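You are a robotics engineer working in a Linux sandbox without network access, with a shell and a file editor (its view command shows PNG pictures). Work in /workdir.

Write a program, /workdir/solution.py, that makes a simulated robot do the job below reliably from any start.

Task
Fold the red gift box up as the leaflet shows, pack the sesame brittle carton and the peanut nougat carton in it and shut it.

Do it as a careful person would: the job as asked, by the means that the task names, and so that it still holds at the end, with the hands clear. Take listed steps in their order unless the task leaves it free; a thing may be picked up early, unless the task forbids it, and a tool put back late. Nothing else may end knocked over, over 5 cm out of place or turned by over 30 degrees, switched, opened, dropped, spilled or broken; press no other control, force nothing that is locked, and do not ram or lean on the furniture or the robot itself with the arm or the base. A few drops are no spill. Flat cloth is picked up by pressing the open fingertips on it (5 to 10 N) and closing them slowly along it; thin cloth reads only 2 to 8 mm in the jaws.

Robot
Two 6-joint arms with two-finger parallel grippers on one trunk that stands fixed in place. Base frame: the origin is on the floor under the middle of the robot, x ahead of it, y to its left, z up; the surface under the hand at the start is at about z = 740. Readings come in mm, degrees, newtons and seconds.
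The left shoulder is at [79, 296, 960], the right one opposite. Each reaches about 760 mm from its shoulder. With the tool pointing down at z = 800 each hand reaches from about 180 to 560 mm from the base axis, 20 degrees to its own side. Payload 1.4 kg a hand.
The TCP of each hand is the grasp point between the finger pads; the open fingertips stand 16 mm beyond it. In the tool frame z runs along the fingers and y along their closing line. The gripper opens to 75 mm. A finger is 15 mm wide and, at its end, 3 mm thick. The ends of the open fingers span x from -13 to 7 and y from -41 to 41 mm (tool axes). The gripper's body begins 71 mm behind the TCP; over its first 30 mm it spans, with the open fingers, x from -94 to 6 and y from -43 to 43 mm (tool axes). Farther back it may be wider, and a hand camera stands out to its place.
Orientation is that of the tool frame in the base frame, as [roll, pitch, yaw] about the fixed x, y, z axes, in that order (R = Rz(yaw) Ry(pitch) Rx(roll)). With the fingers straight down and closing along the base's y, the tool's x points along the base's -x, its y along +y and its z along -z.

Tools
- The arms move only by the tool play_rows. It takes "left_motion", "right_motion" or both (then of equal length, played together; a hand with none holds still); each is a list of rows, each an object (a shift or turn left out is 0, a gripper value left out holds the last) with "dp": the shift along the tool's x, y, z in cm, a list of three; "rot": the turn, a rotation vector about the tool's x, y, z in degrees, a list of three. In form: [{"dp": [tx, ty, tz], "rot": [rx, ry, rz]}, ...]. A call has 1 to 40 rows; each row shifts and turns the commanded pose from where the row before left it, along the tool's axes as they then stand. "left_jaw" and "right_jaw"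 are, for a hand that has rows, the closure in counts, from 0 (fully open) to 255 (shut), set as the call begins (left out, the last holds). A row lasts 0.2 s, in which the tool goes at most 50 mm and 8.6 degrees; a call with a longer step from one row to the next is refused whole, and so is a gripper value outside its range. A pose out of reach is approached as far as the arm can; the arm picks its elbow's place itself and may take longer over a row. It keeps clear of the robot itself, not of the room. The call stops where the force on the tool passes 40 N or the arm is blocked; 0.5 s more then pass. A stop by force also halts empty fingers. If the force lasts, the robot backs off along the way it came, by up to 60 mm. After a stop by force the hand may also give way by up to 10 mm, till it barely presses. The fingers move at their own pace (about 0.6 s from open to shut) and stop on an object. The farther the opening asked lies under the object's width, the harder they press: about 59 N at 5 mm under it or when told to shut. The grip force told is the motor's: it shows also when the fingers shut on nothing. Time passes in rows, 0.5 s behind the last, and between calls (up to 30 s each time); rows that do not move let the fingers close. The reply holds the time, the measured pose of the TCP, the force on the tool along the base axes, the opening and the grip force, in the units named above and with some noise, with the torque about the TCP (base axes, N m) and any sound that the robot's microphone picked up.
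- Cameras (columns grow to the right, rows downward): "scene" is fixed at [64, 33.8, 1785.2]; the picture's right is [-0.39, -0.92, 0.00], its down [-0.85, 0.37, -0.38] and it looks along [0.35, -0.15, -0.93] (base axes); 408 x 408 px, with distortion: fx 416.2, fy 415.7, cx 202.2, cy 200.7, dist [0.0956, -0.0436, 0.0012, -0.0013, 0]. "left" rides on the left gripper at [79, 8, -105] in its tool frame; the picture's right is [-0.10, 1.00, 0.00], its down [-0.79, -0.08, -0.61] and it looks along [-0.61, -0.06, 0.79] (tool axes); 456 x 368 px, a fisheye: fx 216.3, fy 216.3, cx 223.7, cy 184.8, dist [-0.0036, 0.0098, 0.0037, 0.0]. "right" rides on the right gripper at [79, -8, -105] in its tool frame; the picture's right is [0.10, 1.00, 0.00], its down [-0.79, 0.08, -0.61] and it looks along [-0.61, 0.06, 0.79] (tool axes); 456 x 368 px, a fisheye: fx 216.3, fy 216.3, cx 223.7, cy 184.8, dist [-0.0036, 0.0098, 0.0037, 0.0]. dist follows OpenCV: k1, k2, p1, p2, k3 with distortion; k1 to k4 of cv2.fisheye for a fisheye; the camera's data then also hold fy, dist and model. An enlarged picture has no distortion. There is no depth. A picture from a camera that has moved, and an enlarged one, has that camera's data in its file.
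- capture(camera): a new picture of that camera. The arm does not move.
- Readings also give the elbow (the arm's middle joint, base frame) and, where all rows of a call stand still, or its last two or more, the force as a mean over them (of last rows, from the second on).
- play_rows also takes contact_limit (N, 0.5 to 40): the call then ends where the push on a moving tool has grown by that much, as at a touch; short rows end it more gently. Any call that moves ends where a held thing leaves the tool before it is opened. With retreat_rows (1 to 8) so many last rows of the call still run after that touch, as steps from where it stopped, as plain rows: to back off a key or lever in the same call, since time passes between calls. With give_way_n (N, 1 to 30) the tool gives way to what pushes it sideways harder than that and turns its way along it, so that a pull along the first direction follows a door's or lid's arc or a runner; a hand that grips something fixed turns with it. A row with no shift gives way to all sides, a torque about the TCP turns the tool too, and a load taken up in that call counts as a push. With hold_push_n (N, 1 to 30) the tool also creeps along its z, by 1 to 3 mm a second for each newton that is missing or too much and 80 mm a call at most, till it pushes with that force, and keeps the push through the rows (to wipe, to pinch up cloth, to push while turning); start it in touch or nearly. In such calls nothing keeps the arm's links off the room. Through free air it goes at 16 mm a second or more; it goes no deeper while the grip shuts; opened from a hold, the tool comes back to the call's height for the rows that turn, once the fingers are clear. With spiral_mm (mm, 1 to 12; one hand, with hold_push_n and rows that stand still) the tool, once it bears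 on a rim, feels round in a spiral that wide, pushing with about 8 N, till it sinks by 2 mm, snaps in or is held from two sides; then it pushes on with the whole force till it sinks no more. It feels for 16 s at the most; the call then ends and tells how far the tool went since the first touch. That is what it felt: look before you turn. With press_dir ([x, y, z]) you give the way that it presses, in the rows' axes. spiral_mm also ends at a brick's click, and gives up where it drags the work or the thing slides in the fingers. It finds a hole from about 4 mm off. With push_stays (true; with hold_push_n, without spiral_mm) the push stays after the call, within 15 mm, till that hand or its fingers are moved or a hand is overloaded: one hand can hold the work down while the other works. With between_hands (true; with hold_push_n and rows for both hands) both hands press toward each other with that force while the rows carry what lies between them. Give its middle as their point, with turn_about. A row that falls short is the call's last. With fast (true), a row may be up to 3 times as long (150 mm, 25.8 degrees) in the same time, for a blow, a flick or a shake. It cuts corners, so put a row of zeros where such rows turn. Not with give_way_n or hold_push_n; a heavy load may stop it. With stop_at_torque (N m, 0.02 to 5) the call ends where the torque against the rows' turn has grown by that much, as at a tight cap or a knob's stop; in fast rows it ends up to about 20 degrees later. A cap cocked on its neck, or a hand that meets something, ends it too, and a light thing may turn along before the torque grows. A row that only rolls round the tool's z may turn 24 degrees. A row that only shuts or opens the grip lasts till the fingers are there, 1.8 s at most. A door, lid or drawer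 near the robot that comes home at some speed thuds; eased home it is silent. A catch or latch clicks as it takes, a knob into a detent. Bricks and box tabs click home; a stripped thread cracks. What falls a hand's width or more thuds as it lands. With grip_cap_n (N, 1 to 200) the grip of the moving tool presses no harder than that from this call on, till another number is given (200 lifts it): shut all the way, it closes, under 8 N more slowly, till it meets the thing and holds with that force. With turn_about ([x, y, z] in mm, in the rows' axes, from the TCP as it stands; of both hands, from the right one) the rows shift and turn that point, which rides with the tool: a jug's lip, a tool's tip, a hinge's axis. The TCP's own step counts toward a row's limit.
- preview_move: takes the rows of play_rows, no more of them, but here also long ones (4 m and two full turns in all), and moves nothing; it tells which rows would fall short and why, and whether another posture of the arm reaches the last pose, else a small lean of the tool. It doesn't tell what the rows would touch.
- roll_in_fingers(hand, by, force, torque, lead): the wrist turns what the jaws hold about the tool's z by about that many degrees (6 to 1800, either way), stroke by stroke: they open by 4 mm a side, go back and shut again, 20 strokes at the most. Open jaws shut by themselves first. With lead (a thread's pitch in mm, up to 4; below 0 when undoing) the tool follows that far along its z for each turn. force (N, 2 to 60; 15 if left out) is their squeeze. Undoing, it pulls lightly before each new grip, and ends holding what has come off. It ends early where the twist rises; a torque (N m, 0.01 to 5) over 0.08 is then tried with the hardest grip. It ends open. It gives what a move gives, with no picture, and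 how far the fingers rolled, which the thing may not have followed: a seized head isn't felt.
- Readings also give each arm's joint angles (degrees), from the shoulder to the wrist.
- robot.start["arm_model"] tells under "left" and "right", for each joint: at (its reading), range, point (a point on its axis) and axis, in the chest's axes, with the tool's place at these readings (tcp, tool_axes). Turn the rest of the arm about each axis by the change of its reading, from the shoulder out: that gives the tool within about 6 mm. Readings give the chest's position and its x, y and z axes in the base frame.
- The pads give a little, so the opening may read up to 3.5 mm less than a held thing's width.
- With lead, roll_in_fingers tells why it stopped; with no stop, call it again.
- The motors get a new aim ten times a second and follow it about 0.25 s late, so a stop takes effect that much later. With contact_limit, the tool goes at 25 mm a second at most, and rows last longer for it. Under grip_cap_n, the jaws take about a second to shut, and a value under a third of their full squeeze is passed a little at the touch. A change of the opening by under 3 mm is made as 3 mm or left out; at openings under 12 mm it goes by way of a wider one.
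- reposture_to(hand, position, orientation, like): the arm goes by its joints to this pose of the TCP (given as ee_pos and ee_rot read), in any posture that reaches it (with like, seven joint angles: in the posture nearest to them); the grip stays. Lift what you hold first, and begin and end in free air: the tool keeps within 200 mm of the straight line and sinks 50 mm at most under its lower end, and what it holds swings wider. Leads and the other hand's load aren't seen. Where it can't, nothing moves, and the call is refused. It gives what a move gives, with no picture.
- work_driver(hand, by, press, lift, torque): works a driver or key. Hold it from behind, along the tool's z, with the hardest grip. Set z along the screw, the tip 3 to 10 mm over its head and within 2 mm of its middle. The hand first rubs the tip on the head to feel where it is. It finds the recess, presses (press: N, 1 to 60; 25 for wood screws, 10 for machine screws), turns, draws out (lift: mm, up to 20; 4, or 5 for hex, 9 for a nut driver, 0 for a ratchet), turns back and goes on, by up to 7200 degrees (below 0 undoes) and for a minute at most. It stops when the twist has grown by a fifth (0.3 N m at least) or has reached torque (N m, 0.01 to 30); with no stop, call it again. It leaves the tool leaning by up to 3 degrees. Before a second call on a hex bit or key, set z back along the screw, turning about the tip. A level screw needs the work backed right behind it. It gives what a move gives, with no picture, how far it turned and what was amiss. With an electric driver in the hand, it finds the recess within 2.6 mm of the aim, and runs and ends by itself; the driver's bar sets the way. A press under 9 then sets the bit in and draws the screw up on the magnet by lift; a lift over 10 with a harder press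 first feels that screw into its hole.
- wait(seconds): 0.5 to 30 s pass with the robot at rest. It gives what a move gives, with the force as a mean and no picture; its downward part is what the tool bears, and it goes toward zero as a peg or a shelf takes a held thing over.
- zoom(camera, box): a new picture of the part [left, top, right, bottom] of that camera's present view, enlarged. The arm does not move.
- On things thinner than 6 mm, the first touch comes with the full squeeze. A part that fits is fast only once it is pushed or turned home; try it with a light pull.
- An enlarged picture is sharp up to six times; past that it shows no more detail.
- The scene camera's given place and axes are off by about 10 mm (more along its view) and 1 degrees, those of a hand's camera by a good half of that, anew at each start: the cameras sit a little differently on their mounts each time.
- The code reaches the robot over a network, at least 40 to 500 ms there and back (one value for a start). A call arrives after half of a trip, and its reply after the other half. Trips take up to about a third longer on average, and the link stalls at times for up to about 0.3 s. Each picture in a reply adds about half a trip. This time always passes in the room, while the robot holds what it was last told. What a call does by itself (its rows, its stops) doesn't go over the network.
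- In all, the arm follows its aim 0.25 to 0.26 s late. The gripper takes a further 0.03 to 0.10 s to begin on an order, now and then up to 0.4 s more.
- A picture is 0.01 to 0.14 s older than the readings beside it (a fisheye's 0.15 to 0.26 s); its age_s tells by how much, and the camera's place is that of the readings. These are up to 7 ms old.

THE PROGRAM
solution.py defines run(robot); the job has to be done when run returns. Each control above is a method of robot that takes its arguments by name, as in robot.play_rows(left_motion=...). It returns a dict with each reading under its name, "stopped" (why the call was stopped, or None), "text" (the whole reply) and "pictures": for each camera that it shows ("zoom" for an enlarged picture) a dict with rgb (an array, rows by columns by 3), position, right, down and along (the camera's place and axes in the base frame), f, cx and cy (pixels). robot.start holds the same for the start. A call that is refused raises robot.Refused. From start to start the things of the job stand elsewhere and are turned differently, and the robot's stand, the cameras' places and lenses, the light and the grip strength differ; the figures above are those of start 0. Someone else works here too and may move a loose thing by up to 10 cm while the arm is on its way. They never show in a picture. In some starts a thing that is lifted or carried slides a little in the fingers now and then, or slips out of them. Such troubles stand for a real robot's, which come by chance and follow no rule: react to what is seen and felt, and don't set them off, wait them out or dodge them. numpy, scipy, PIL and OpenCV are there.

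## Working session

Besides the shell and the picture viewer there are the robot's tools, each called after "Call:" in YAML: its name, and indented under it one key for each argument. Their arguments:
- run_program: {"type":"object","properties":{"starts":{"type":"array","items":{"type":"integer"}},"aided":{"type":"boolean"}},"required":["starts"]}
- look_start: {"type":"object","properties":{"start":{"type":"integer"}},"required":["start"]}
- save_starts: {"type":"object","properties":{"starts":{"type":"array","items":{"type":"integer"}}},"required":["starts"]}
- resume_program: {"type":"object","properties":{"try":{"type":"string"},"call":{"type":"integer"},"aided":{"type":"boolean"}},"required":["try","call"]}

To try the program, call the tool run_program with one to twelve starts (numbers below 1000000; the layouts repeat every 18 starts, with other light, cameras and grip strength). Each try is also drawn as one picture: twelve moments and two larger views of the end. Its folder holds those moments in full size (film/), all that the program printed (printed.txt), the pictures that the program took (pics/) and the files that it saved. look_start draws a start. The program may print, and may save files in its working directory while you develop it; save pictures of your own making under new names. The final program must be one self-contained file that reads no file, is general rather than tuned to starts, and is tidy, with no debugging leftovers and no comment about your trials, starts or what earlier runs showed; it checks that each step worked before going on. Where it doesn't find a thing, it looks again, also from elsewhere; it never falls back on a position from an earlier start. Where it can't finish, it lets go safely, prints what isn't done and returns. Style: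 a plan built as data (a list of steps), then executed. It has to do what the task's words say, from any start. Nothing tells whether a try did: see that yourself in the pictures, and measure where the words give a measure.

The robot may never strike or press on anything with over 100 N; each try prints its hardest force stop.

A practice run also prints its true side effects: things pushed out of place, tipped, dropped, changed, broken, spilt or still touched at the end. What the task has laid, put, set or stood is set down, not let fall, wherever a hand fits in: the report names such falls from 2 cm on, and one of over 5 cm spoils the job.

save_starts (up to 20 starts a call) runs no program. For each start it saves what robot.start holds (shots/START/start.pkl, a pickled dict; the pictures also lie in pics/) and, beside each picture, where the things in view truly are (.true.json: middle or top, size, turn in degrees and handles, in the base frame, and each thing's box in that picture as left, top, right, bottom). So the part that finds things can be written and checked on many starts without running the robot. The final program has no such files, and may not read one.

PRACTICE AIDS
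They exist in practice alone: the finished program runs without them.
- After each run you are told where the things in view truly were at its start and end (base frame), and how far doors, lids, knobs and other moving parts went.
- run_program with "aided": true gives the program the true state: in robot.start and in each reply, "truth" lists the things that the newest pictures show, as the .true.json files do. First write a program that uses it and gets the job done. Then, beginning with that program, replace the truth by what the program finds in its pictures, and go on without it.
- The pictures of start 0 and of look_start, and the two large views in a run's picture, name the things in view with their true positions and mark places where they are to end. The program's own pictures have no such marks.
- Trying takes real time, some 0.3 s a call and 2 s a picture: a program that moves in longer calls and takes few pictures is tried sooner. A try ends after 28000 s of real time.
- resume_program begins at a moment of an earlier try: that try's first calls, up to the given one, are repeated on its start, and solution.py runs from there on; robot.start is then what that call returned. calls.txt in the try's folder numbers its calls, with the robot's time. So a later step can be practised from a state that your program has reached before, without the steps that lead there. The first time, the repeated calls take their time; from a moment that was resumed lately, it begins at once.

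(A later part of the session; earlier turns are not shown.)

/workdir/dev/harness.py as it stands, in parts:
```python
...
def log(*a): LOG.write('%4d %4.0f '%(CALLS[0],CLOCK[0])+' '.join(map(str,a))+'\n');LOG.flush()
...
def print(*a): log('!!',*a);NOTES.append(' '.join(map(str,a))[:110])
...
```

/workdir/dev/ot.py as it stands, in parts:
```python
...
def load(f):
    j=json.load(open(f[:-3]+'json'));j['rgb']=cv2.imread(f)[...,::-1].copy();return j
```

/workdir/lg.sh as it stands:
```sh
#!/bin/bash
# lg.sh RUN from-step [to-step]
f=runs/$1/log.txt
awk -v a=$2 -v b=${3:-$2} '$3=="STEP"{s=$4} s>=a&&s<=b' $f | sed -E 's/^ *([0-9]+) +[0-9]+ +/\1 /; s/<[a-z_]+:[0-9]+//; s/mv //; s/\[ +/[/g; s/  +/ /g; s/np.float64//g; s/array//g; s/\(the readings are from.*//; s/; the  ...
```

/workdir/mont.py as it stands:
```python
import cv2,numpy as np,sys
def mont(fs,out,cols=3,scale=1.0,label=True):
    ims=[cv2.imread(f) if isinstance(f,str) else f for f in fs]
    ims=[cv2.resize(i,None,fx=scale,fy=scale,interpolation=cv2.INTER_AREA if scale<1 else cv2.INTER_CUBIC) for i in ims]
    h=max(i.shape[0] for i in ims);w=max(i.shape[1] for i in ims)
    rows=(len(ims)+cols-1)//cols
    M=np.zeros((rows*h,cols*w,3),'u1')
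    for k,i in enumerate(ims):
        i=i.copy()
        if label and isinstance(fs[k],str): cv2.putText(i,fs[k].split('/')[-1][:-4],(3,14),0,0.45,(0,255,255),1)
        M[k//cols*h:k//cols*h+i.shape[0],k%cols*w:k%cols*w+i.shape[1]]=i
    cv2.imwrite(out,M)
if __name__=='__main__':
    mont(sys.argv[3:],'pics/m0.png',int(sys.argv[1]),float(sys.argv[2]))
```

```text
truly, at the end (base frame, mm): red gift box middle [337.0, 1.0, 741.0], turned -87.0 degrees; sesame brittle carton middle [315.0, 445.0, 749.0], turned 0.0 degrees; red gift box inside top [341.0, 1.0, 742.0], turned -87.0 degrees; peanut nougat carton middle [362.0, -453.0, 749.0], turned 0.0 degrees; red gift box right inner wall middle [345.0, -140.0, 807.0], turned to 1.1 degrees (shut 90.0, open 0.0); red gift box right wall top middle [343.0, -120.0, 783.0], turned to 2.9 degrees (shut 90.0, open 0.0); red gift box left wall top middle [333.0, 77.0, 799.0], turned to 79.6 degrees (shut 90.0, open 0.0); red gift box right lid wing middle [410.0, -85.0, 851.0], turned to 21.6 degrees (shut 90.0, open 0.0); red gift box left lid wing middle [408.0, 97.0, 848.0], turned to 0.1 degrees (shut 90.0, open 0.0); red gift box right front ear middle [311.0, -78.0, 769.0], turned to 86.4 degrees (shut 90.0, open 0.0); red gift box left outer wall middle [333.0, 80.0, 770.0], turned to 89.6 degrees (shut 90.0, open 0.0); red gift box right outer wall middle [342.0, -98.0, 761.0], turned to 44.5 degrees (shut 90.0, open 0.0); red gift box left inner wall middle [333.0, 74.0, 771.0], turned to 99.6 degrees (shut 90.0, open 0.0); red gift box right back ear middle [372.0, -75.0, 769.0], turned to 86.1 degrees (shut 90.0, open 0.0); green lead middle [322.0, 240.0, 742.0]; red gift box lid middle [412.0, 5.0, 847.0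], turned to -23.2 degrees (shut 90.0, open 0.0)
truly, parts that move: red gift box right outer wall turns from 90 (shut) to 0 (open) degrees: -0 at the start, -3 to 90.5 on the way, 44.5 at the end; red gift box right wall top turns from 90 (shut) to 0 (open) degrees: 0 at the start, -0.4 to 15 on the way, 2.9 at the end; red gift box right inner wall turns from 90 (shut) to 0 (open) degrees: 0 at the start, -0.1 to 13 on the way, 1.1 at the end; red gift box right back ear turns from 90 (shut) to 0 (open) degrees: 0 at the start, -54.5 to 164.4 on the way, 86.1 at the end; red gift box right front ear turns from 90 (shut) to 0 (open) degrees: -0 at the start, -9.1 to 160.3 on the way, 86.4 at the end; red gift box back wall turns from 90 (shut) to 0 (open) degrees: -0 at the start, -0.4 to 91.6 on the way, 89.4 at the end; red gift box front wall turns from 90 (shut) to 0 (open) degrees: 0 at the start, 0 to 145.5 on the way, 89.6 at the end; red gift box right lid wing turns from 90 (shut) to 0 (open) degrees: 0 at the start, 0 to 44.9 on the way, 21.6 at the end
FAILED step 12 t=1227 real=1202 again 3 | again 3 | roll the left inner wall in: a move fell short (out of reach) | again 12 | roll the left inner wall in: a move fell short (out of reach) | again 12 | roll the left inner wall in: a move fell short (out of reach) | again 12 | roll the left inner wall in: a move fell short (out of reach) | again 12 | roll the left inner wall in: a move fell short (out of reach)

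start 16: the program ran to its end; ended at 1307 s after 702 calls; force stops 0; side effects: none; picture: runs/075_start16/film.png
truly, at the start (base frame, mm): red gift box middle [307.0, -94.0, 741.0], turned -55.0 degrees; sesame brittle carton middle [457.0, 134.0, 750.0], turned -90.0 degrees; red gift box inside top [311.0, -92.0, 742.0], turned -55.0 degrees; peanut nougat carton middle [363.0, 185.0, 749.0], turned -85.0 degrees; red gift box left lid wing middle [391.0, 76.0, 741.0], turned to 0.0 degrees (shut 90.0, open 0.0); red gift box front wall middle [240.0, -141.0, 741.0], turned to -0.0 degrees (shut 90.0, open 0.0); red gift box right outer wall middle [369.0, -182.0, 741.0], turned to -0.0 degrees (shut 90.0, open 0.0); red gift box right front ear middle [298.0, -222.0, 741.0], turned to -0.0 degrees (shut 90.0, open 0.0); red gift box right wall top middle [387.0, -208.0, 741.0], turned to -0.0 degrees (shut 90.0, open 0.0); red gift box back wall middle [375.0, -47.0, 741.0], turned to -0.0 degrees (shut 90.0, open 0.0); red gift box left back ear middle [317.0, 34.0, 741.0], turned to 0.0 degrees (shut 90.0, open 0.0); red gift box right back ear middle [430.0, -129.0, 741.0], turned to -0.0 degrees (shut 90.0, open 0.0); green round plug middle [392.0, 368.0, 746.0], turned -90.0 degrees; red gift box right inner wall middle [404.0, -233.0, 741.0], turned to -0.0 degrees (shut 90.0, open 0.0); red gift box left outer wall middle [246.0, -6.0, 741.0], turned to 0.0 degrees (shut 90.0, open 0.0); red gift box left front ear middle [184.0, -59.0, 741.0], turned to 0.0 degrees (shut 90.0, open 0.0)
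truly, at the end (base frame, mm): red gift box middle [344.0, -13.0, 741.0], turned -91.0 degrees; red gift box right wall top middle [342.0, -90.0, 799.0], turned to 88.2 degrees (shut 90.0, open 0.0); red gift box left wall top middle [346.0, 63.0, 799.0], turned to 87.7 degrees (shut 90.0, open 0.0); red gift box right lid wing middle [341.0, -84.0, 776.0], turned to 88.9 degrees (shut 90.0, open 0.0); red gift box right outer wall middle [342.0, -92.0, 770.0], turned to 89.5 degrees (shut 90.0, open 0.0); red gift box right inner wall middle [343.0, -87.0, 771.0], turned to 91.1 degrees (shut 90.0, open 0.0); red gift box left outer wall middle [347.0, 65.0, 770.0], turned to 89.5 degrees (shut 90.0, open 0.0); red gift box right back ear middle [372.0, -90.0, 768.0], turned to 89.5 degrees (shut 90.0, open 0.0); red gift box lid middle [344.0, -13.0, 798.0], turned to 89.8 degrees (shut 90.0, open 0.0); red gift box front wall middle [291.0, -12.0, 770.0], turned to 89.1 degrees (shut 90.0, open 0.0); red gift box back wall middle [397.0, -15.0, 770.0], turned to 91.3 degrees (shut 90.0, open 0.0); green round plug middle [392.0, 368.0, 746.0], turned -90.0 degrees; green lead middle [272.0, 390.0, 742.0]; green flat plug middle [391.0, 412.0, 745.0], turned -90.0 degrees; purple round plug middle [392.0, 478.0, 746.0], turned -90.0 degrees; purple lead middle [272.0, 500.0, 742.0]
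truly, parts that move: red gift box left lid wing turns from 90 (shut) to 0 (open) degrees: 0 at the start, -1.3 to 107.9 on the way, 88.9 at the end; red gift box front wall turns from 90 (shut) to 0 (open) degrees: -0 at the start, -0 to 145.2 on the way, 89.1 at the end; red gift box right outer wall turns from 90 (shut) to 0 (open) degrees: -0 at the start, -1.1 to 90.5 on the way, 89.5 at the end; red gift box right front ear turns from 90 (shut) to 0 (open) degrees: -0 at the start, -8.5 to 159.7 on the way, 89.5 at the end; red gift box right wall top turns from 90 (shut) to 0 (open) degrees: -0 at the start, -0.2 to 103.3 on the way, 88.2 at the end; red gift box back wall turns from 90 (shut) to 0 (open) degrees: -0 at the start, -0.5 to 92.7 on the way, 91.3 at the end; red gift box left back ear turns from 90 (shut) to 0 (open) degrees: 0 at the start, -34.4 to 158.5 on the way, 89.5 at the end; red gift box right back ear turns from 90 (shut) to 0 (open) degrees: -0 at the start, -34.4 to 161.6 on the way, 89.5 at the end
OK step 19 t=1307 real=1376 again 2 | again 3 | again 3

start 17: the program ran to its end; ended at 1466 s after 679 calls; force stops 1, the hardest at 40 N; side effects: none; picture: runs/075_start17/film.png
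truly, at the start (base frame, mm): red gift box middle [289.0, -119.0, 741.0], turned -109.0 degrees; sesame brittle carton middle [324.0, 192.0, 749.0], turned -29.0 degrees; red gift box inside top [293.0, -120.0, 742.0], turned -109.0 degrees; peanut nougat carton middle [545.0, 104.0, 749.0], turned 67.0 degrees; purple lead middle [322.0, 400.0, 742.0]; purple flat plug middle [441.0, 422.0, 745.0], turned -90.0 degrees; purple round plug middle [442.0, 378.0, 746.0], turned -90.0 degrees; red gift box right outer wall middle [253.0, -220.0, 741.0], turned to -0.0 degrees (shut 90.0, open 0.0); red gift box back wall middle [367.0, -146.0, 741.0], turned to -0.0 degrees (shut 90.0, open 0.0); red gift box right back ear middle [332.0, -239.0, 741.0], turned to 0.0 degrees (shut 90.0, open 0.0); red gift box right wall top middle [243.0, -249.0, 741.0], turned to 0.0 degrees (shut 90.0, open 0.0); red gift box front wall middle [211.0, -91.0, 741.0], turned to 0.0 degrees (shut 90.0, open 0.0); red gift box right front ear middle [179.0, -185.0, 741.0], turned to -0.0 degrees (shut 90.0, open 0.0); red gift box right inner wall middle [232.0, -278.0, 741.0], turned to 0.0 degrees (shut 90.0, open 0.0); red gift box left outer wall middle [325.0, -17.0, 741.0], turned to -0.0 degrees (shut 90.0, open 0.0); red gift box left back ear middle [398.0, -52.0, 741.0], turned to 0.0 degrees (shut 90.0, open 0.0)
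truly, at the end (base frame, mm): red gift box middle [341.0, 1.0, 741.0], turned -89.0 degrees; red gift box inside top [345.0, 1.0, 742.0], turned -89.0 degrees; red gift box right wall top middle [342.0, -75.0, 799.0], turned to 87.6 degrees (shut 90.0, open 0.0); red gift box left wall top middle [340.0, 77.0, 799.0], turned to 87.7 degrees (shut 90.0, open 0.0); red gift box left front ear middle [310.0, 77.0, 769.0], turned to 89.5 degrees (shut 90.0, open 0.0); red gift box right outer wall middle [342.0, -77.0, 770.0], turned to 89.5 degrees (shut 90.0, open 0.0); red gift box right inner wall middle [342.0, -72.0, 771.0], turned to 91.7 degrees (shut 90.0, open 0.0); red gift box left outer wall middle [340.0, 80.0, 770.0], turned to 89.5 degrees (shut 90.0, open 0.0); red gift box left inner wall middle [340.0, 75.0, 771.0], turned to 91.6 degrees (shut 90.0, open 0.0); red gift box left back ear middle [370.0, 78.0, 768.0], turned to 89.5 degrees (shut 90.0, open 0.0); red gift box lid middle [341.0, 1.0, 797.0], turned to 90.9 degrees (shut 90.0, open 0.0); red gift box front wall middle [287.0, 0.0, 770.0], turned to 89.1 degrees (shut 90.0, open 0.0); green lead middle [322.0, 290.0, 742.0]; green round plug middle [442.0, 268.0, 746.0], turned -90.0 degrees; green flat plug middle [441.0, 312.0, 745.0], turned -90.0 degrees; purple lead middle [322.0, 400.0, 742.0]
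truly, parts that move: red gift box right outer wall turns from 90 (shut) to 0 (open) degrees: -0 at the start, -2 to 90.5 on the way, 89.5 at the end; red gift box back wall turns from 90 (shut) to 0 (open) degrees: -0 at the start, -0.4 to 92.1 on the way, 91.3 at the end; red gift box right back ear turns from 90 (shut) to 0 (open) degrees: 0 at the start, -52.8 to 166.8 on the way, 89.5 at the end; red gift box right wall top turns from 90 (shut) to 0 (open) degrees: 0 at the start, -0.3 to 103.6 on the way, 87.6 at the end; red gift box front wall turns from 90 (shut) to 0 (open) degrees: 0 at the start, 0 to 145.5 on the way, 89.1 at the end; red gift box right front ear turns from 90 (shut) to 0 (open) degrees: -0 at the start, -9.2 to 161.4 on the way, 89.5 at the end; red gift box right inner wall turns from 90 (shut) to 0 (open) degrees: 0 at the start, 0 to 111.2 on the way, 91.7 at the end; red gift box left outer wall turns from 90 (shut) to 0 (open) degrees: -0 at the start, -4.9 to 90.5 on the way, 89.5 at the end
OK step 19 t=1465 real=1480 again 2 | again 3 | again 3 | again 3 | again 3 | fold the left back ear in: a move fell short (stopped in row 22 (left hand): the force on the tool passed its  | again 8

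start 1: the program ran to its end; ended at 1209 s after 570 calls; force stops 0; side effects: none; picture: runs/075_start1/film.png
truly, at the start (base frame, mm): red gift box middle [292.0, -57.0, 741.0], turned -81.0 degrees; sesame brittle carton middle [280.0, 253.0, 749.0], turned -171.0 degrees; red gift box inside top [296.0, -56.0, 742.0], turned -81.0 degrees; peanut nougat carton middle [453.0, 182.0, 749.0], turned -118.0 degrees; green round plug middle [392.0, 368.0, 746.0], turned -90.0 degrees; red gift box front wall middle [211.0, -70.0, 741.0], turned to 0.0 degrees (shut 90.0, open 0.0); red gift box left inner wall middle [265.0, 110.0, 741.0], turned to 0.0 degrees (shut 90.0, open 0.0); red gift box left back ear middle [356.0, 54.0, 741.0], turned to 0.0 degrees (shut 90.0, open 0.0); red gift box left lid wing middle [440.0, 60.0, 741.0], turned to 0.0 degrees (shut 90.0, open 0.0); red gift box right outer wall middle [309.0, -163.0, 741.0], turned to -0.0 degrees (shut 90.0, open 0.0); red gift box right front ear middle [228.0, -168.0, 741.0], turned to -0.0 degrees (shut 90.0, open 0.0); red gift box back wall middle [373.0, -44.0, 741.0], turned to -0.0 degrees (shut 90.0, open 0.0); green flat plug middle [391.0, 412.0, 745.0], turned -90.0 degrees; red gift box left wall top middle [270.0, 80.0, 741.0], turned to 0.0 degrees (shut 90.0, open 0.0); red gift box left outer wall middle [275.0, 49.0, 741.0], turned to -0.0 degrees (shut 90.0, open 0.0); red gift box left front ear middle [196.0, 28.0, 741.0], turned to -0.0 degrees (shut 90.0, open 0.0)
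truly, at the end (base frame, mm): red gift box middle [366.0, -8.0, 741.0], turned -87.0 degrees; red gift box left wall top middle [362.0, 68.0, 799.0], turned to 87.4 degrees (shut 90.0, open 0.0); red gift box right wall top middle [371.0, -84.0, 799.0], turned to 88.1 degrees (shut 90.0, open 0.0); red gift box left lid wing middle [362.0, 62.0, 775.0], turned to 89.0 degrees (shut 90.0, open 0.0); red gift box left outer wall middle [362.0, 70.0, 770.0], turned to 89.5 degrees (shut 90.0, open 0.0); red gift box right lid wing middle [370.0, -78.0, 775.0], turned to 89.0 degrees (shut 90.0, open 0.0); red gift box right outer wall middle [371.0, -86.0, 770.0], turned to 89.5 degrees (shut 90.0, open 0.0); red gift box left inner wall middle [362.0, 65.0, 771.0], turned to 91.9 degrees (shut 90.0, open 0.0); red gift box right inner wall middle [371.0, -81.0, 771.0], turned to 91.2 degrees (shut 90.0, open 0.0); red gift box right back ear middle [400.0, -82.0, 768.0], turned to 89.5 degrees (shut 90.0, open 0.0); red gift box lid middle [366.0, -8.0, 797.0], turned to 90.9 degrees (shut 90.0, open 0.0); red gift box front wall middle [313.0, -11.0, 770.0], turned to 89.1 degrees (shut 90.0, open 0.0); red gift box back wall middle [419.0, -5.0, 770.0], turned to 91.3 degrees (shut 90.0, open 0.0); green round plug middle [392.0, 368.0, 746.0], turned -90.0 degrees; green lead middle [272.0, 390.0, 742.0]; green flat plug middle [391.0, 412.0, 745.0], turned -90.0 degrees
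truly, parts that move: red gift box front wall turns from 90 (shut) to 0 (open) degrees: 0 at the start, 0 to 146 on the way, 89.1 at the end; red gift box left inner wall turns from 90 (shut) to 0 (open) degrees: 0 at the start, -0.2 to 103.6 on the way, 91.9 at the end; red gift box left back ear turns from 90 (shut) to 0 (open) degrees: 0 at the start, -43.9 to 160.2 on the way, 89.5 at the end; red gift box left lid wing turns from 90 (shut) to 0 (open) degrees: 0 at the start, -1.2 to 105.9 on the way, 89 at the end; red gift box right outer wall turns from 90 (shut) to 0 (open) degrees: -0 at the start, -1.5 to 90.5 on the way, 89.5 at the end; red gift box right front ear turns from 90 (shut) to 0 (open) degrees: -0 at the start, -10.1 to 161.7 on the way, 89.5 at the end; red gift box back wall turns from 90 (shut) to 0 (open) degrees: -0 at the start, -0.4 to 91.6 on the way, 91.3 at the end; red gift box left wall top turns from 90 (shut) to 0 (open) degrees: 0 at the start, -0.4 to 100.5 on the way, 87.4 at the end
OK step 19 t=1208 real=1265

start 5: the program ran to its end; ended at 1144 s after 635 calls; force stops 0; side effects: none; picture: runs/075_start5/film.png
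truly, at the start (base frame, mm): red gift box middle [349.0, -107.0, 741.0], turned -79.0 degrees; sesame brittle carton middle [383.0, 131.0, 750.0], turned -133.0 degrees; red gift box inside top [353.0, -106.0, 742.0], turned -79.0 degrees; peanut nougat carton middle [559.0, 123.0, 749.0], turned 86.0 degrees; red gift box right outer wall middle [371.0, -212.0, 741.0], turned to -0.0 degrees (shut 90.0, open 0.0); red gift box right wall top middle [377.0, -243.0, 741.0], turned to -0.0 degrees (shut 90.0, open 0.0); red gift box right front ear middle [290.0, -220.0, 741.0], turned to -0.0 degrees (shut 90.0, open 0.0); purple lead middle [372.0, 450.0, 742.0]; red gift box right inner wall middle [383.0, -273.0, 741.0], turned to -0.0 degrees (shut 90.0, open 0.0); red gift box front wall middle [269.0, -123.0, 741.0], turned to -0.0 degrees (shut 90.0, open 0.0); red gift box right back ear middle [448.0, -188.0, 741.0], turned to 0.0 degrees (shut 90.0, open 0.0); red gift box back wall middle [430.0, -90.0, 741.0], turned to 0.0 degrees (shut 90.0, open 0.0); purple flat plug middle [491.0, 472.0, 745.0], turned -90.0 degrees; purple round plug middle [492.0, 428.0, 746.0], turned -90.0 degrees; green lead middle [372.0, 340.0, 742.0]; red gift box right lid wing middle [529.0, -164.0, 741.0], turned to 0.0 degrees (shut 90.0, open 0.0)
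truly, at the end (base frame, mm): red gift box middle [337.0, -6.0, 741.0], turned -90.0 degrees; sesame brittle carton middle [369.0, -7.0, 751.0], turned 90.0 degrees; red gift box inside top [341.0, -6.0, 742.0], turned -90.0 degrees; red gift box right wall top middle [337.0, -82.0, 799.0], turned to 87.0 degrees (shut 90.0, open 0.0); red gift box left wall top middle [337.0, 70.0, 799.0], turned to 88.2 degrees (shut 90.0, open 0.0); red gift box right outer wall middle [337.0, -84.0, 770.0], turned to 89.5 degrees (shut 90.0, open 0.0); red gift box right inner wall middle [337.0, -79.0, 771.0], turned to 92.2 degrees (shut 90.0, open 0.0); red gift box left outer wall middle [337.0, 73.0, 770.0], turned to 89.5 degrees (shut 90.0, open 0.0); red gift box left inner wall middle [337.0, 68.0, 771.0], turned to 91.1 degrees (shut 90.0, open 0.0); red gift box left back ear middle [367.0, 70.0, 768.0], turned to 89.5 degrees (shut 90.0, open 0.0); red gift box lid middle [337.0, -6.0, 797.0], turned to 90.7 degrees (shut 90.0, open 0.0); red gift box front wall middle [283.0, -6.0, 770.0], turned to 89.1 degrees (shut 90.0, open 0.0); green lead middle [372.0, 340.0, 742.0]; green round plug middle [492.0, 318.0, 746.0], turned -90.0 degrees; green flat plug middle [491.0, 362.0, 745.0], turned -90.0 degrees; purple lead middle [371.0, 445.0, 742.0]
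truly, parts that move: red gift box right outer wall turns from 90 (shut) to 0 (open) degrees: -0 at the start, -2.1 to 90.5 on the way, 89.5 at the end; red gift box right wall top turns from 90 (shut) to 0 (open) degrees: -0 at the start, -0.4 to 103.2 on the way, 87 at the end; red gift box right front ear turns from 90 (shut) to 0 (open) degrees: -0 at the start, -8 to 160 on the way, 89.5 at the end; red gift box right inner wall turns from 90 (shut) to 0 (open) degrees: -0 at the start, -0 to 107 on the way, 92.2 at the end; red gift box front wall turns from 90 (shut) to 0 (open) degrees: -0 at the start, -0 to 144.9 on the way, 89.1 at the end; red gift box right back ear turns from 90 (shut) to 0 (open) degrees: 0 at the start, -51 to 165.5 on the way, 89.5 at the end; red gift box back wall turns from 90 (shut) to 0 (open) degrees: 0 at the start, -0.2 to 91.8 on the way, 91.3 at the end; red gift box right lid wing turns from 90 (shut) to 0 (open) degrees: 0 at the start, 0 to 108.3 on the way, 89 at the end
OK step 19 t=1144 real=1300 again 3 | again 3 | roll the right inner wall in: a move fell short (out of reach) | again 13
```

```bash
cd /workdir; for s in 6 17; do W=130 ./lg.sh 075_start$s 3 | grep -v -E "watch|check_unm|l\[" | head -27; done; for s in 4 9 12 15 16 17 1 5; do echo $s $(W=200 ./lg.sh 075_start$s 2 3 | grep -E "look lr" | sed -E 's/.*\) //' | tr '\n' '|'); done
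```

```text
181 STEP 3 lift the front wall
183 prise:1597 r[-29 -82 51] d[1 1 0] F[4 1 -1] o74.9 
185 prise:1600 r[-29 -82 9] d[-2 -1 1] F[1 0 1] o74.9 
186 prise:1602 r[-27 -81 2] d[0 0 0] F[-3 1 11] o74.9 
187 prise:1604 r[-27 -81 2] d[1 -4 -1] F[1 0 9] o56.8 g4 
188 prise:1606 r[-26 -85 2] d[1 -2 -2] F[-2 2 16] o56.4 g3 
189 prise:1607 r[-26 -85 2] d[1 -4 -2] F[-2 0 16] o45.5 g7 
190 prise:1613 r[-26 -94 1] d[1 14 0] F[3 6 11] o74.2 
191 prise:1614 r[-26 -94 91] d[2 3 -2] F[-5 0 -1] o74.6 
196 look lr 0.99 [374.9 -10.6 232.1] (373 -10 -128) rw=8
196 !! again lift the front wall
198 prise:1597 r[-29 -82 51] d[0 0 1] F[4 -1 1] o74.6 
200 prise:1600 r[-29 -82 9] d[1 -1 0] F[1 1 1] o74.6 
201 prise:1602 r[-30 -80 2] d[3 -2 0] F[-2 -1 9] o74.6 
202 prise:1604 r[-30 -80 2] d[2 -3 -1] F[-1 -1 8] o56.8 g2 
203 prise:1606 r[-27 -83 2] d[2 -1 -3] F[-1 2 16] o56.8 g2 
204 prise:1607 r[-27 -83 2] d[1 -6 -3] F[0 -2 14] o37.3 g12 
205 prise:1613 r[-27 -93 1] d[1 16 1] F[3 6 10] o74.6 
206 prise:1614 r[-27 -93 91] d[2 2 -3] F[2 0 -2] o74.9 
211 look lr 0.99 [380.4 -16.2 231.5] (379 -15 -128) rw=8
211 !! again lift the front wall
213 prise:1597 r[-29 -82 51] d[1 0 0] F[3 0 0] o74.9 
215 prise:1600 r[-29 -82 9] d[1 0 0] F[0 0 1] o74.9 
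216 prise:1602 r[-30 -82 2] d[2 1 0] F[0 1 9] o74.9 
217 prise:1604 r[-30 -82 2] d[2 -1 -1] F[0 0 7] o56.4 g3 
218 prise:1606 r[-29 -82 2] d[1 -2 -2] F[-3 0 17] o56.4 g2 
219 prise:1607 r[-29 -82 2] d[1 -5 -3] F[-2 0 16] o47.5 g7 
198 STEP 3 lift the front wall
200 prise:1597 r[-29 -82 51] d[1 2 0] F[4 0 0] o74.5 
202 prise:1600 r[-29 -82 9] d[1 0 1] F[-1 0 2] o74.5 
203 prise:1602 r[-30 -82 2] d[4 0 -1] F[1 2 10] o74.5 
204 prise:1604 r[-30 -82 2] d[3 -1 -1] F[1 -1 9] o57.0 g2 
205 prise:1606 r[-26 -83 2] d[1 -2 -1] F[-4 2 16] o57.0 g2 
206 prise:1607 r[-26 -83 2] d[1 -4 -2] F[-2 0 16] o47.0 g7 
207 prise:1613 r[-26 -92 1] d[0 -7 0] F[3 0 7] o74.8 
208 prise:1614 r[-26 -92 91] d[1 0 -4] F[4 0 -1] o74.8 
213 look lr 1.00 [375.3 -14.3 233.4] (379 -14 -126) rw=11
213 !! again lift the front wall
215 prise:1597 r[-29 -82 51] d[1 1 -1] F[4 1 0] o74.8 
217 prise:1600 r[-29 -82 9] d[0 0 0] F[-4 -1 0] o74.8 
218 prise:1602 r[-29 -82 2] d[2 0 0] F[-2 0 10] o74.8 
219 prise:1604 r[-29 -82 2] d[2 -3 0] F[-1 -1 9] o56.4 g3 
220 prise:1606 r[-27 -85 2] d[1 -1 -1] F[-1 0 17] o56.4 g3 
221 prise:1607 r[-27 -85 2] d[2 -4 -2] F[-2 -1 16] o48.3 g6 
222 prise:1612 r[-27 -80 8] d[1 0 -4] F[1 0 17] o26.7 
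223 prise:1613 r[-27 -93 10] d[1 -9 0] F[-1 -1 7] o74.5 
224 prise:1614 r[-27 -94 91] d[2 1 -3] F[3 1 -2] o74.8 
229 look lr 1.00 [372.5 -13. 233. ] (376 -13 -127) rw=12
229 !! again lift the front wall
231 prise:1597 r[-29 -82 51] d[0 0 -1] F[5 0 0] o74.8 
233 prise:1600 r[-29 -82 9] d[1 0 0] F[3 -1 1] o74.8 
234 prise:1602 r[-30 -82 2] d[6 1 0] F[2 0 8] o74.8 
235 prise:1604 r[-30 -82 2] d[5 -2 0] F[3 0 9] o56.4 g3 
236 prise:1606 r[-25 -84 2] d[2 -2 -1] F[-2 2 16] o56.2 g3 
4 rw=7/8|rw=7/8|front=20/21 rw=7/8|
9 rw=10/11|rw=11/11|front=20/21 rw=11|
12 rw=10/11|front=20/21 rw=10/11|
15 rw=11|rw=11|rw=11|front=21 rw=11|
16 |rw=10/11|rw=10/11|rw=10/11|front=23/23 rw=10/11|
17 |rw=11/12|rw=11|rw=12|rw=11|rw=12|front=21/22 rw=12|
1 rw=10/11|front=21/21 rw=10/11|
5 rw=10/11|rw=10/11|rw=10/11|front=20/21 rw=10/11|
```

```bash
cd /workdir; cat > dev/pr.py <<'EOF'
import sys,re,glob
for pat in sys.argv[1:]:
  for f in sorted(glob.glob('/workdir/runs/%s/log.txt'%pat)):
    cur=[]
    for l in open(f):
        if 'mv prise' in l and ' r[' in l:
            m=re.search(r'r\[.*?\] d\[(.*?)\] F\[(.*?)\] o([\d.]+)( g\d+)?',l);o=float(m[3]);kind='W' if 'wing' in l else 'F'
            if o<61 : cur.append('%.0f%s/%s'%(o,(m[4] or '').strip(),m[2].split()[2]))
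        elif cur and ('look' in l and ' lr ' in l or 'RES' in l):
            m=re.search(r'(rw)=(\d+)' if kind=='W' else r'(front)=(\d+)',l);print(f.split('/')[-2][4:],kind,' '.join(cur),'->',l.split('RES')[1].strip() if 'RES' in l else m[2] if m else 0);cur=[]
EOF
python3 dev/pr.py '075_*' | sort -k2,2 -s
```

```text
start1 F 57g2/7 57g2/16 50g9/14 50g9/17 50g8/16 50g8/18 50g8/16 -> 21
start12 F 56/10 56/21 54g6/21 54g6/19 52g12/18 52g13/18 52g12/19 -> 20
start15 F 57g4/10 57g4/20 44g6/20 -> 0
start15 F 56g2/10 56/17 46g8/15 -> 0
start15 F 57g4/7 57g4/17 51g9/16 51g8/18 51g8/18 51g8/20 51g8/18 -> 21
start16 F 56/8 56/16 47g7/14 -> 0
start16 F 56g3/9 56g3/16 48g6/16 20/13 -> 0
start16 F 56g3/9 56g2/19 49g7/19 49g6/14 49g7/20 49g6/20 47g14/20 -> 23
start17 F 57g2/9 57g2/16 47g7/16 -> 0
start17 F 56g3/9 56g3/17 48g6/16 27/17 -> 0
start17 F 56g3/9 56g3/16 44g10/15 -> 0
start17 F 56g2/9 56/16 50g7/16 50g8/19 30/16 -> 0
start17 F 56g3/10 56g3/19 49g8/20 49g7/19 49g8/18 49g7/19 49g7/19 -> 21
start4 F 57/9 57/15 43g10/16 -> 0
start4 F 56g2/9 56g3/17 48g8/16 48g7/20 48g7/19 48g7/18 48g7/20 -> 20
start5 F 57g3/8 57g3/16 47g7/16 -> 0
start5 F 56g4/6 56g2/16 43g8/15 -> 0
start5 F 57g4/9 57g4/16 54g8/15 54g9/19 54g8/17 54g7/18 54g7/17 -> 20
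start6 F 57g4/9 56g3/16 46g7/16 -> 0
start6 F 57g2/8 57g2/16 37g12/14 -> 0
start6 F 56g3/7 56g2/17 48g7/16 -> 0
start6 F 56g2/10 56g2/16 45g7/16 -> 0
start6 F 56g3/8 56g3/16 44g6/15 -> 0
start9 F 56g3/9 56g2/16 46g7/16 -> 0
start9 F 56/7 56g2/18 52g6/16 51g11/18 51g11/18 51g11/18 51g11/19 -> 20
start1 W 49g5/9 48g2/12 43g9/12 43g8/14 43g7/15 43g8/14 -> 10
start12 W 49g5/10 48g4/10 45g4/12 45g4/16 43g10/16 43g10/15 -> 10
start15 W 49g5/9 48/12 42g8/12 42g7/17 42g7/15 42g7/15 -> 11
start16 W 48/11 48/12 42g5/12 0g2/12 -> 0
start16 W 49g5/9 49g5/12 49g5/12 46g9/15 46g6/15 46g6/14 -> 10
start17 W 49g5/10 49g4/12 42g7/11 42g6/17 20/11 -> 0
start17 W 49g4/11 48g2/12 42g8/11 42g8/17 42g7/15 42g7/14 -> 11
start4 W 48g3/9 48/9 43g5/11 43g4/16 40g14/16 36g15/17 -> 7
start5 W 48g3/8 48g4/14 46g7/13 46g7/15 46g6/14 46g6/16 -> 10
start6 W 49g5/9 48g2/11 42g9/11 42g8/15 42g7/15 42g8/15 -> 8
start9 W 49g6/8 49g5/14 45g6/12 45g5/14 45g5/13 45g5/15 -> 10
```

```bash
cd /workdir; W=330 ./lg.sh 075_start4 5 | head -12; grep -h "out of reach" runs/075_start4/log.txt | head -1 | cut -c1-600; echo; W=200 ./lg.sh 075_start15 12 | head -34; grep -h "out of reach" runs/075_start{15,5}/log.txt | grep mv | cut -c1-500 | sed -n '1p;$p'
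```

```text
266 STEP 5 raise the front wall
267 drag:1505 l[-173 -16 48] d[-1 -1 0] F[2 0 0] o0.0 g39 r[173 -16 48] d[0 -2 -2] F[1 0 2] o0.0 g45 
269 look drag:1507 lr 0.97 [356.4 -14.5 268.4] (349 -15 -92) front=21 back=86 lid=-18 lbe=-17/-16 rbe=-16/-16 rw=22/23
270 drag:1510 l[-173 -17 12] d[-2 -3 -2] F[1 0 1] o0.0 g39 r[174 -19 12] d[1 -3 -2] F[1 0 2] o0.0 g45 
271 drag:1511 l[-173 -17 3] d[-2 -3 2] F[0 -2 8] o0.0 g39 r[174 -19 3] d[1 -1 2] F[1 1 10] o0.0 g45 
272 drag:1512 l[-188 12 3] d[2 -2 2] F[1 -2 5] o0.0 g39 r[158 22 3] d[4 -10 2] F[1 0 8] o0.0 g44 
273 drag:1513 l[-188 12 103] d[2 -1 1] F[0 -1 -3] o0.0 g39 r[158 22 103] d[2 1 2] F[-1 3 0] o0.0 g45 
274 watch:1196 l[-150 -40 150] d[0 -1 2] F[0 2 0] o75.0 r[150 -40 150] d[-1 1 1] F[0 1 0] o75.0 
278 look arrange:1472 lr 0.98 [380.3 -5.3 268.7] (375 -7 -92) front=21 back=84 lid=-19 lbe=-17/-16 rbe=-17/-16 rw=22/23
279 pin:1569 l[-179 -5 11] d[0 -2 -1] F[-1 0 2] o75.0 
280 pin:1570 l[-174 -5 4] d[-5 -3 1] F[-2 -4 26] o74.8 
281 look check_unmoved:1234 r 0.98 [380.9 -6.7 268.5] (375 -7 -92) front=21 back=84 lid=-19 lbe=-17/-16 rbe=-17 rw=22/23
 282  480   mv raise_front_wall:1672  r[  30 -119    9] d[22 -5 69] F[ 3 -1  1] o0.0 g38  ["right hand out of reach, approached as far as the arm can: row 8 (row 8: the arm would meet the robot's body; short by 3.0 mm and 0.0 degrees)"]

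424 STEP 12 roll the left inner wall in
425 pinch_front_wall:1530 r[46 -55 100] d[0 -3 -2] F[2 -2 1] o39.5 
426 pinch_front_wall:1531 r[46 -55 37] d[1 -2 1] F[1 1 2] o39.5 
427 pinch:1520 r[46 -54 37] d[0 -2 1] F[1 -2 0] o1.4 g59 
428 look lock_side_wall:1762 l 0.97 [337.9 3.1 271.4] (347 5 -88) front=86/89 back=77/78 lid=-23 lo=46/46 lt=1/7* li=8/1* lfe=82/86 lbe=85 ro=48/46 rt=-2/3* rfe=81/86 rbe=86/85 rw=22/22
429 straighten_back_wall:1718 l[-79 32 40] d[0 -1 -2] F[-3 -5 0] o26.2 
430 pinch:1520 l[-79 32 40] d[0 0 -2] F[-1 -2 0] o1.0 g58 
431 pinch:1525 l[-79 32 40] d[0 0 -2] F[-1 -1 0] o1.4 g20 
432 straighten_back_wall:1720 l[-73 23 33] d[-1 -1 -1] F[3 3 0] o1.4 g20 
433 straighten_back_wall:1721 l[-73 23 33] d[-1 -1 0] F[2 2 0] o25.5 
434 straighten_back_wall:1722 l[-73 -2 83] d[-1 0 0] F[0 2 -2] o25.5 
435 watch:1196 l[-150 -40 150] d[-1 0 2] F[1 1 1] o74.5 
437 look straighten_back_wall:1724 l 0.94 [339. 3. 271.7] (347 6 -88) front=86/90 lid=-23 lo=46 lt=1/7* li=9/1* lfe=81/86* lbe=85 ro=48/46 rt=-3/3* rfe=81/86* rbe=86/88 rw=22/22
438 roll_over:1752 l[-192 -18 58] d[-1 -1 0] F[-1 0 2] o49.7 
439 roll_over:1753 l[-84 -18 90] d[-1 -1 -2] F[-3 -2 1] o49.7 
440 bend:1580 l[-72 -18 82] d[-1 -1 -4] F[-3 -2 1] o49.7 
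441 bend:1580 l[-64 -19 71] d[-3 -1 -4] F[-1 -1 1] o49.7 
442 bend:1580 l[-60 -19 59] d[-3 0 -2] F[-3 -2 2] o49.7 
443 bend:1580 l[-61 -19 45] d[-1 -1 -1] F[-2 -1 2] o49.7 
444 bend:1580 l[-66 -19 34] d[3 1 1] F[0 -1 4] o49.7 
445 roll_over:1756 l[-68 -20 20] d[0 -3 -5] F[-2 -1 1] o26.2 
446 press_tabs_home:1730 l[-76 -20 20] d[0 -2 -4] F[4 1 -1] o5.6 g60 
447 press_tabs_home:1736 l[-76 -20 16] d[2 -2 -2] F[2 0 5] o6.3 g10 
448 press_tabs_home:1736 l[-76 -20 16] d[1 -4 -4] F[1 -1 10] o6.3 g10 
449 press_tabs_home:1736 l[-76 -20 16] d[1 -4 -4] F[2 0 11] o6.3 g10 ["left hand out of reach, approached as far as the arm can: row 2 (row 2: the arm would meet the robot's body; short by 5.0 mm and 
451 !! roll the left inner wall in: a move fell short (out of reach)
452 withdraw:1284 l[-75 -23 12] d[-1 -1 -2] F[0 0 2] o26.2 r[48 -49 37] d[0 0 -1] F[0 -3 1] o21.3 
453 withdraw:1288 l[-75 -35 60] d[-2 -1 0] F[1 1 -2] o26.2 
454 withdraw:1289 l[-75 -35 160] d[-3 -1 -3] F[2 1 -1] o26.2 
455 withdraw:1288 r[75 -49 79] d[0 -1 0] F[-1 0 -2] o21.3 
456 withdraw:1289 r[75 -49 160] d[-1 1 -1] F[0 -1 -1] o21.3 
457 watch:1196 l[-150 -40 150] d[0 0 1] F[0 2 0] o74.5 r[150 -40 150] d[-1 0 2] F[0 2 1] o74.9 
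461 look find_box:1244 lr 0.94 [340.8 1.7 271.5] (350 4 -88) front=86 lid=-23 lt=57/79* li=13/100* lfe=81/90* lbe=85/90 ro=47/45 rt=-2/3* ri=2/1 rfe=80/86* rbe=84/88 rw=22/22
461 !! again roll the left inner wall in
 449 1022   mv press_tabs_home:1736<lock_side_wall:1767  l[-76 -20  16] d[ 1 -4 -4] F[ 2  0 11] o6.3 g10  ["left hand out of reach, approached as far as the arm can: row 2 (row 2: the arm would meet the robot's body; short by 5.0 mm and 1.0 degrees)"]
 476  842   mv press_tabs_home:1736<lock_side_wall:1767  r[ 76 -20  18] d[-2 -2 -3] F[-1  0 10] o6.2 g10  ["right hand out of reach, approached as far as the arm can: row 3 (row 3: the arm would meet the robot's body; short by 4.0 mm and 1.0 degrees)"]
```

```bash
cd /workdir; W=150 ./lg.sh 075_start11 0 | head -16; ls runs/075_start11/pics | head -30 | tr '\n' ' '; python3 - <<'EOF'
import glob,cv2
from mont import mont
ims=[]
for s in (4,6,5,15,12,9):
    i=cv2.imread('runs/075_start%d/map.png'%s);ims.append(cv2.resize(i,None,fx=1.5,fy=1.5,interpolation=0))
mont(ims,'pics/m0.png',3)
EOF
```

```text
0 STEP 0 find the blank and the cartons
1 watch:1196 l[-200 -40 210] d[0 0 0] F[1 2 1] o74.9 r[200 -40 210] d[1 0 -2] F[-1 0 1] o74.9 
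10 watch:1196 l[-190 10 190] d[1 1 1] F[1 2 1] o74.9 r[190 10 190] d[0 -1 1] F[0 2 0] o74.9 
19 learn_arms:1187 r[128 246 190] d[1 0 -2] F[3 0 -1] o74.9 
20 learn_arms:1189 l[211 -42 150] d[-40 11 -4] F[7 -2 -3] o74.9 
21 look learn_arms:1190 l 0.21 [587.8 -203.6 150.1] (559 -168 150) 
21 look learn_arms:1190 l 0.22 [589.5 -198.8 152.8] (559 -168 150) 
21 !! find the blank and the cartons: the box does not look as it should
21 !! again find the blank and the cartons
22 watch:1196 l[260 -195 210] d[0 -2 -1] F[-7 -1 2] o74.9 r[137 186 210] d[2 1 -3] F[2 2 -1] o74.9 
28 watch:1196 l[208 -200 190] d[0 0 -1] F[-5 -1 0] o74.9 r[92 162 190] d[1 0 1] F[-2 -1 1] o74.9 
33 learn_arms:1187 r[131 247 190] d[-1 -3 2] F[-3 -2 -1] o74.9 
34 learn_arms:1189 l[213 -42 150] d[-38 13 0] F[8 -2 -4] o74.9 
35 look learn_arms:1190 l 0.18 [582.4 -191.7 153.2] (559 -168 150) 
35 look learn_arms:1190 l 0.18 [583.4 -190.7 154.2] (559 -168 150) 
35 !! find the blank and the cartons: the box does not look as it should
000_left.json 000_left.png 000_right.json 000_right.png 000_scene.json 000_scene.png 004_left.json 004_left.png 005_zoom.json 005_zoom.png 006_zoom.json 006_zoom.png 007_right.json 007_right.png 008_zoom.json 008_zoom.png 009_zoom.json 009_zoom.png 014_left.json 014_left.png 015_zoom.json 015_zoom.png 016_zoom.json 016_zoom.png 017_right.json 017_right.png 019_zoom.json 019_zoom.png 020_zoom.json 020_zoom.png 
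```

View /workdir/pics/m0.png

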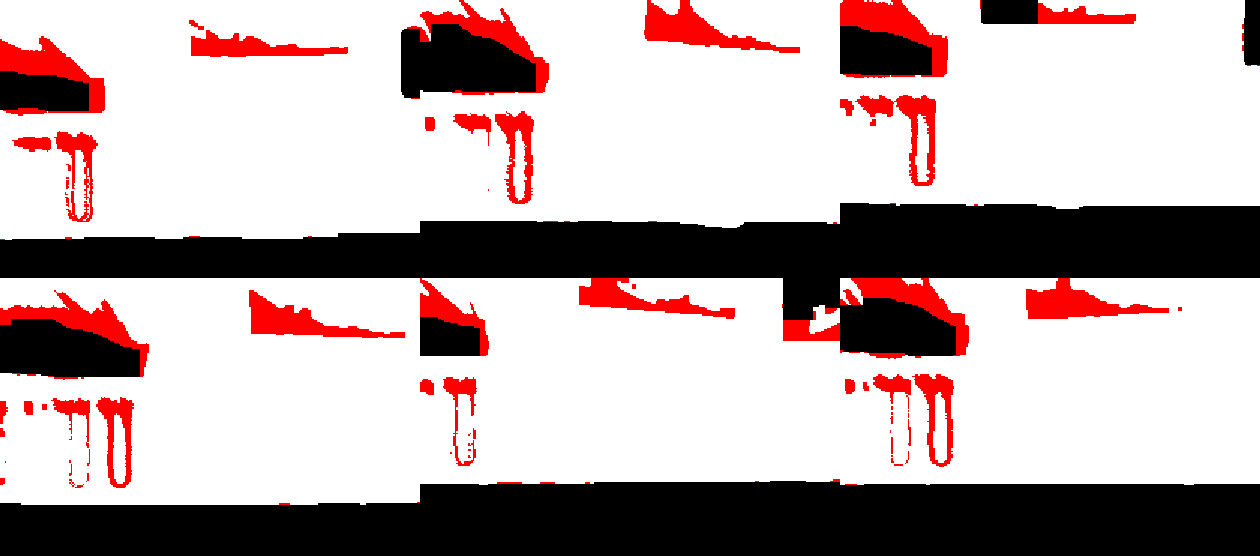

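```bash
cd /workdir; ls runs/075_start11/pics | grep -v -E "zoom|json" | tr '\n' ' '; sed -n 18,23p runs/075_start11/calls.txt | cut -c1-200; python3 - <<'EOF'
import glob
from mont import mont
f=sorted(glob.glob('runs/075_start11/pics/0[12]*_left.png'))[:3]
o=[]
for s in(4,6):
    import pickle
    g=[x for x in sorted(glob.glob('runs/075_start%d/pics/*_left.png'%s))]
    import json
    o+= [x for x in g if json.load(open(x[:-3]+'json'))['position'][1]>330][:1]
print(f,o);mont(f+o+['runs/075_start4/pics/000_scene.png'],'pics/m1.png',3)
EOF
```

```text
000_left.png 000_right.png 000_scene.png 004_left.png 007_right.png 014_left.png 017_right.png 024_left.png 028_left.png 031_right.png 035_left.png 036_right.png 040_left.png 045_left.png 046_right.png 051_left.png 052_right.png 056_left.png 060_left.png 062_right.png 066_left.png 067_right.png 071_left.png 076_left.png 077_right.png 082_left.png 083_right.png 087_left.png 18 10.7 s zoom
19 13.5 s play_rows
20 16.5 s play_rows
21 16.6 s capture
22 19.7 s play_rows
23 20.6 s reposture_to
['runs/075_start11/pics/014_left.png', 'runs/075_start11/pics/024_left.png', 'runs/075_start11/pics/028_left.png'] ['runs/075_start4/pics/000_left.png', 'runs/075_start6/pics/000_left.png']
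```

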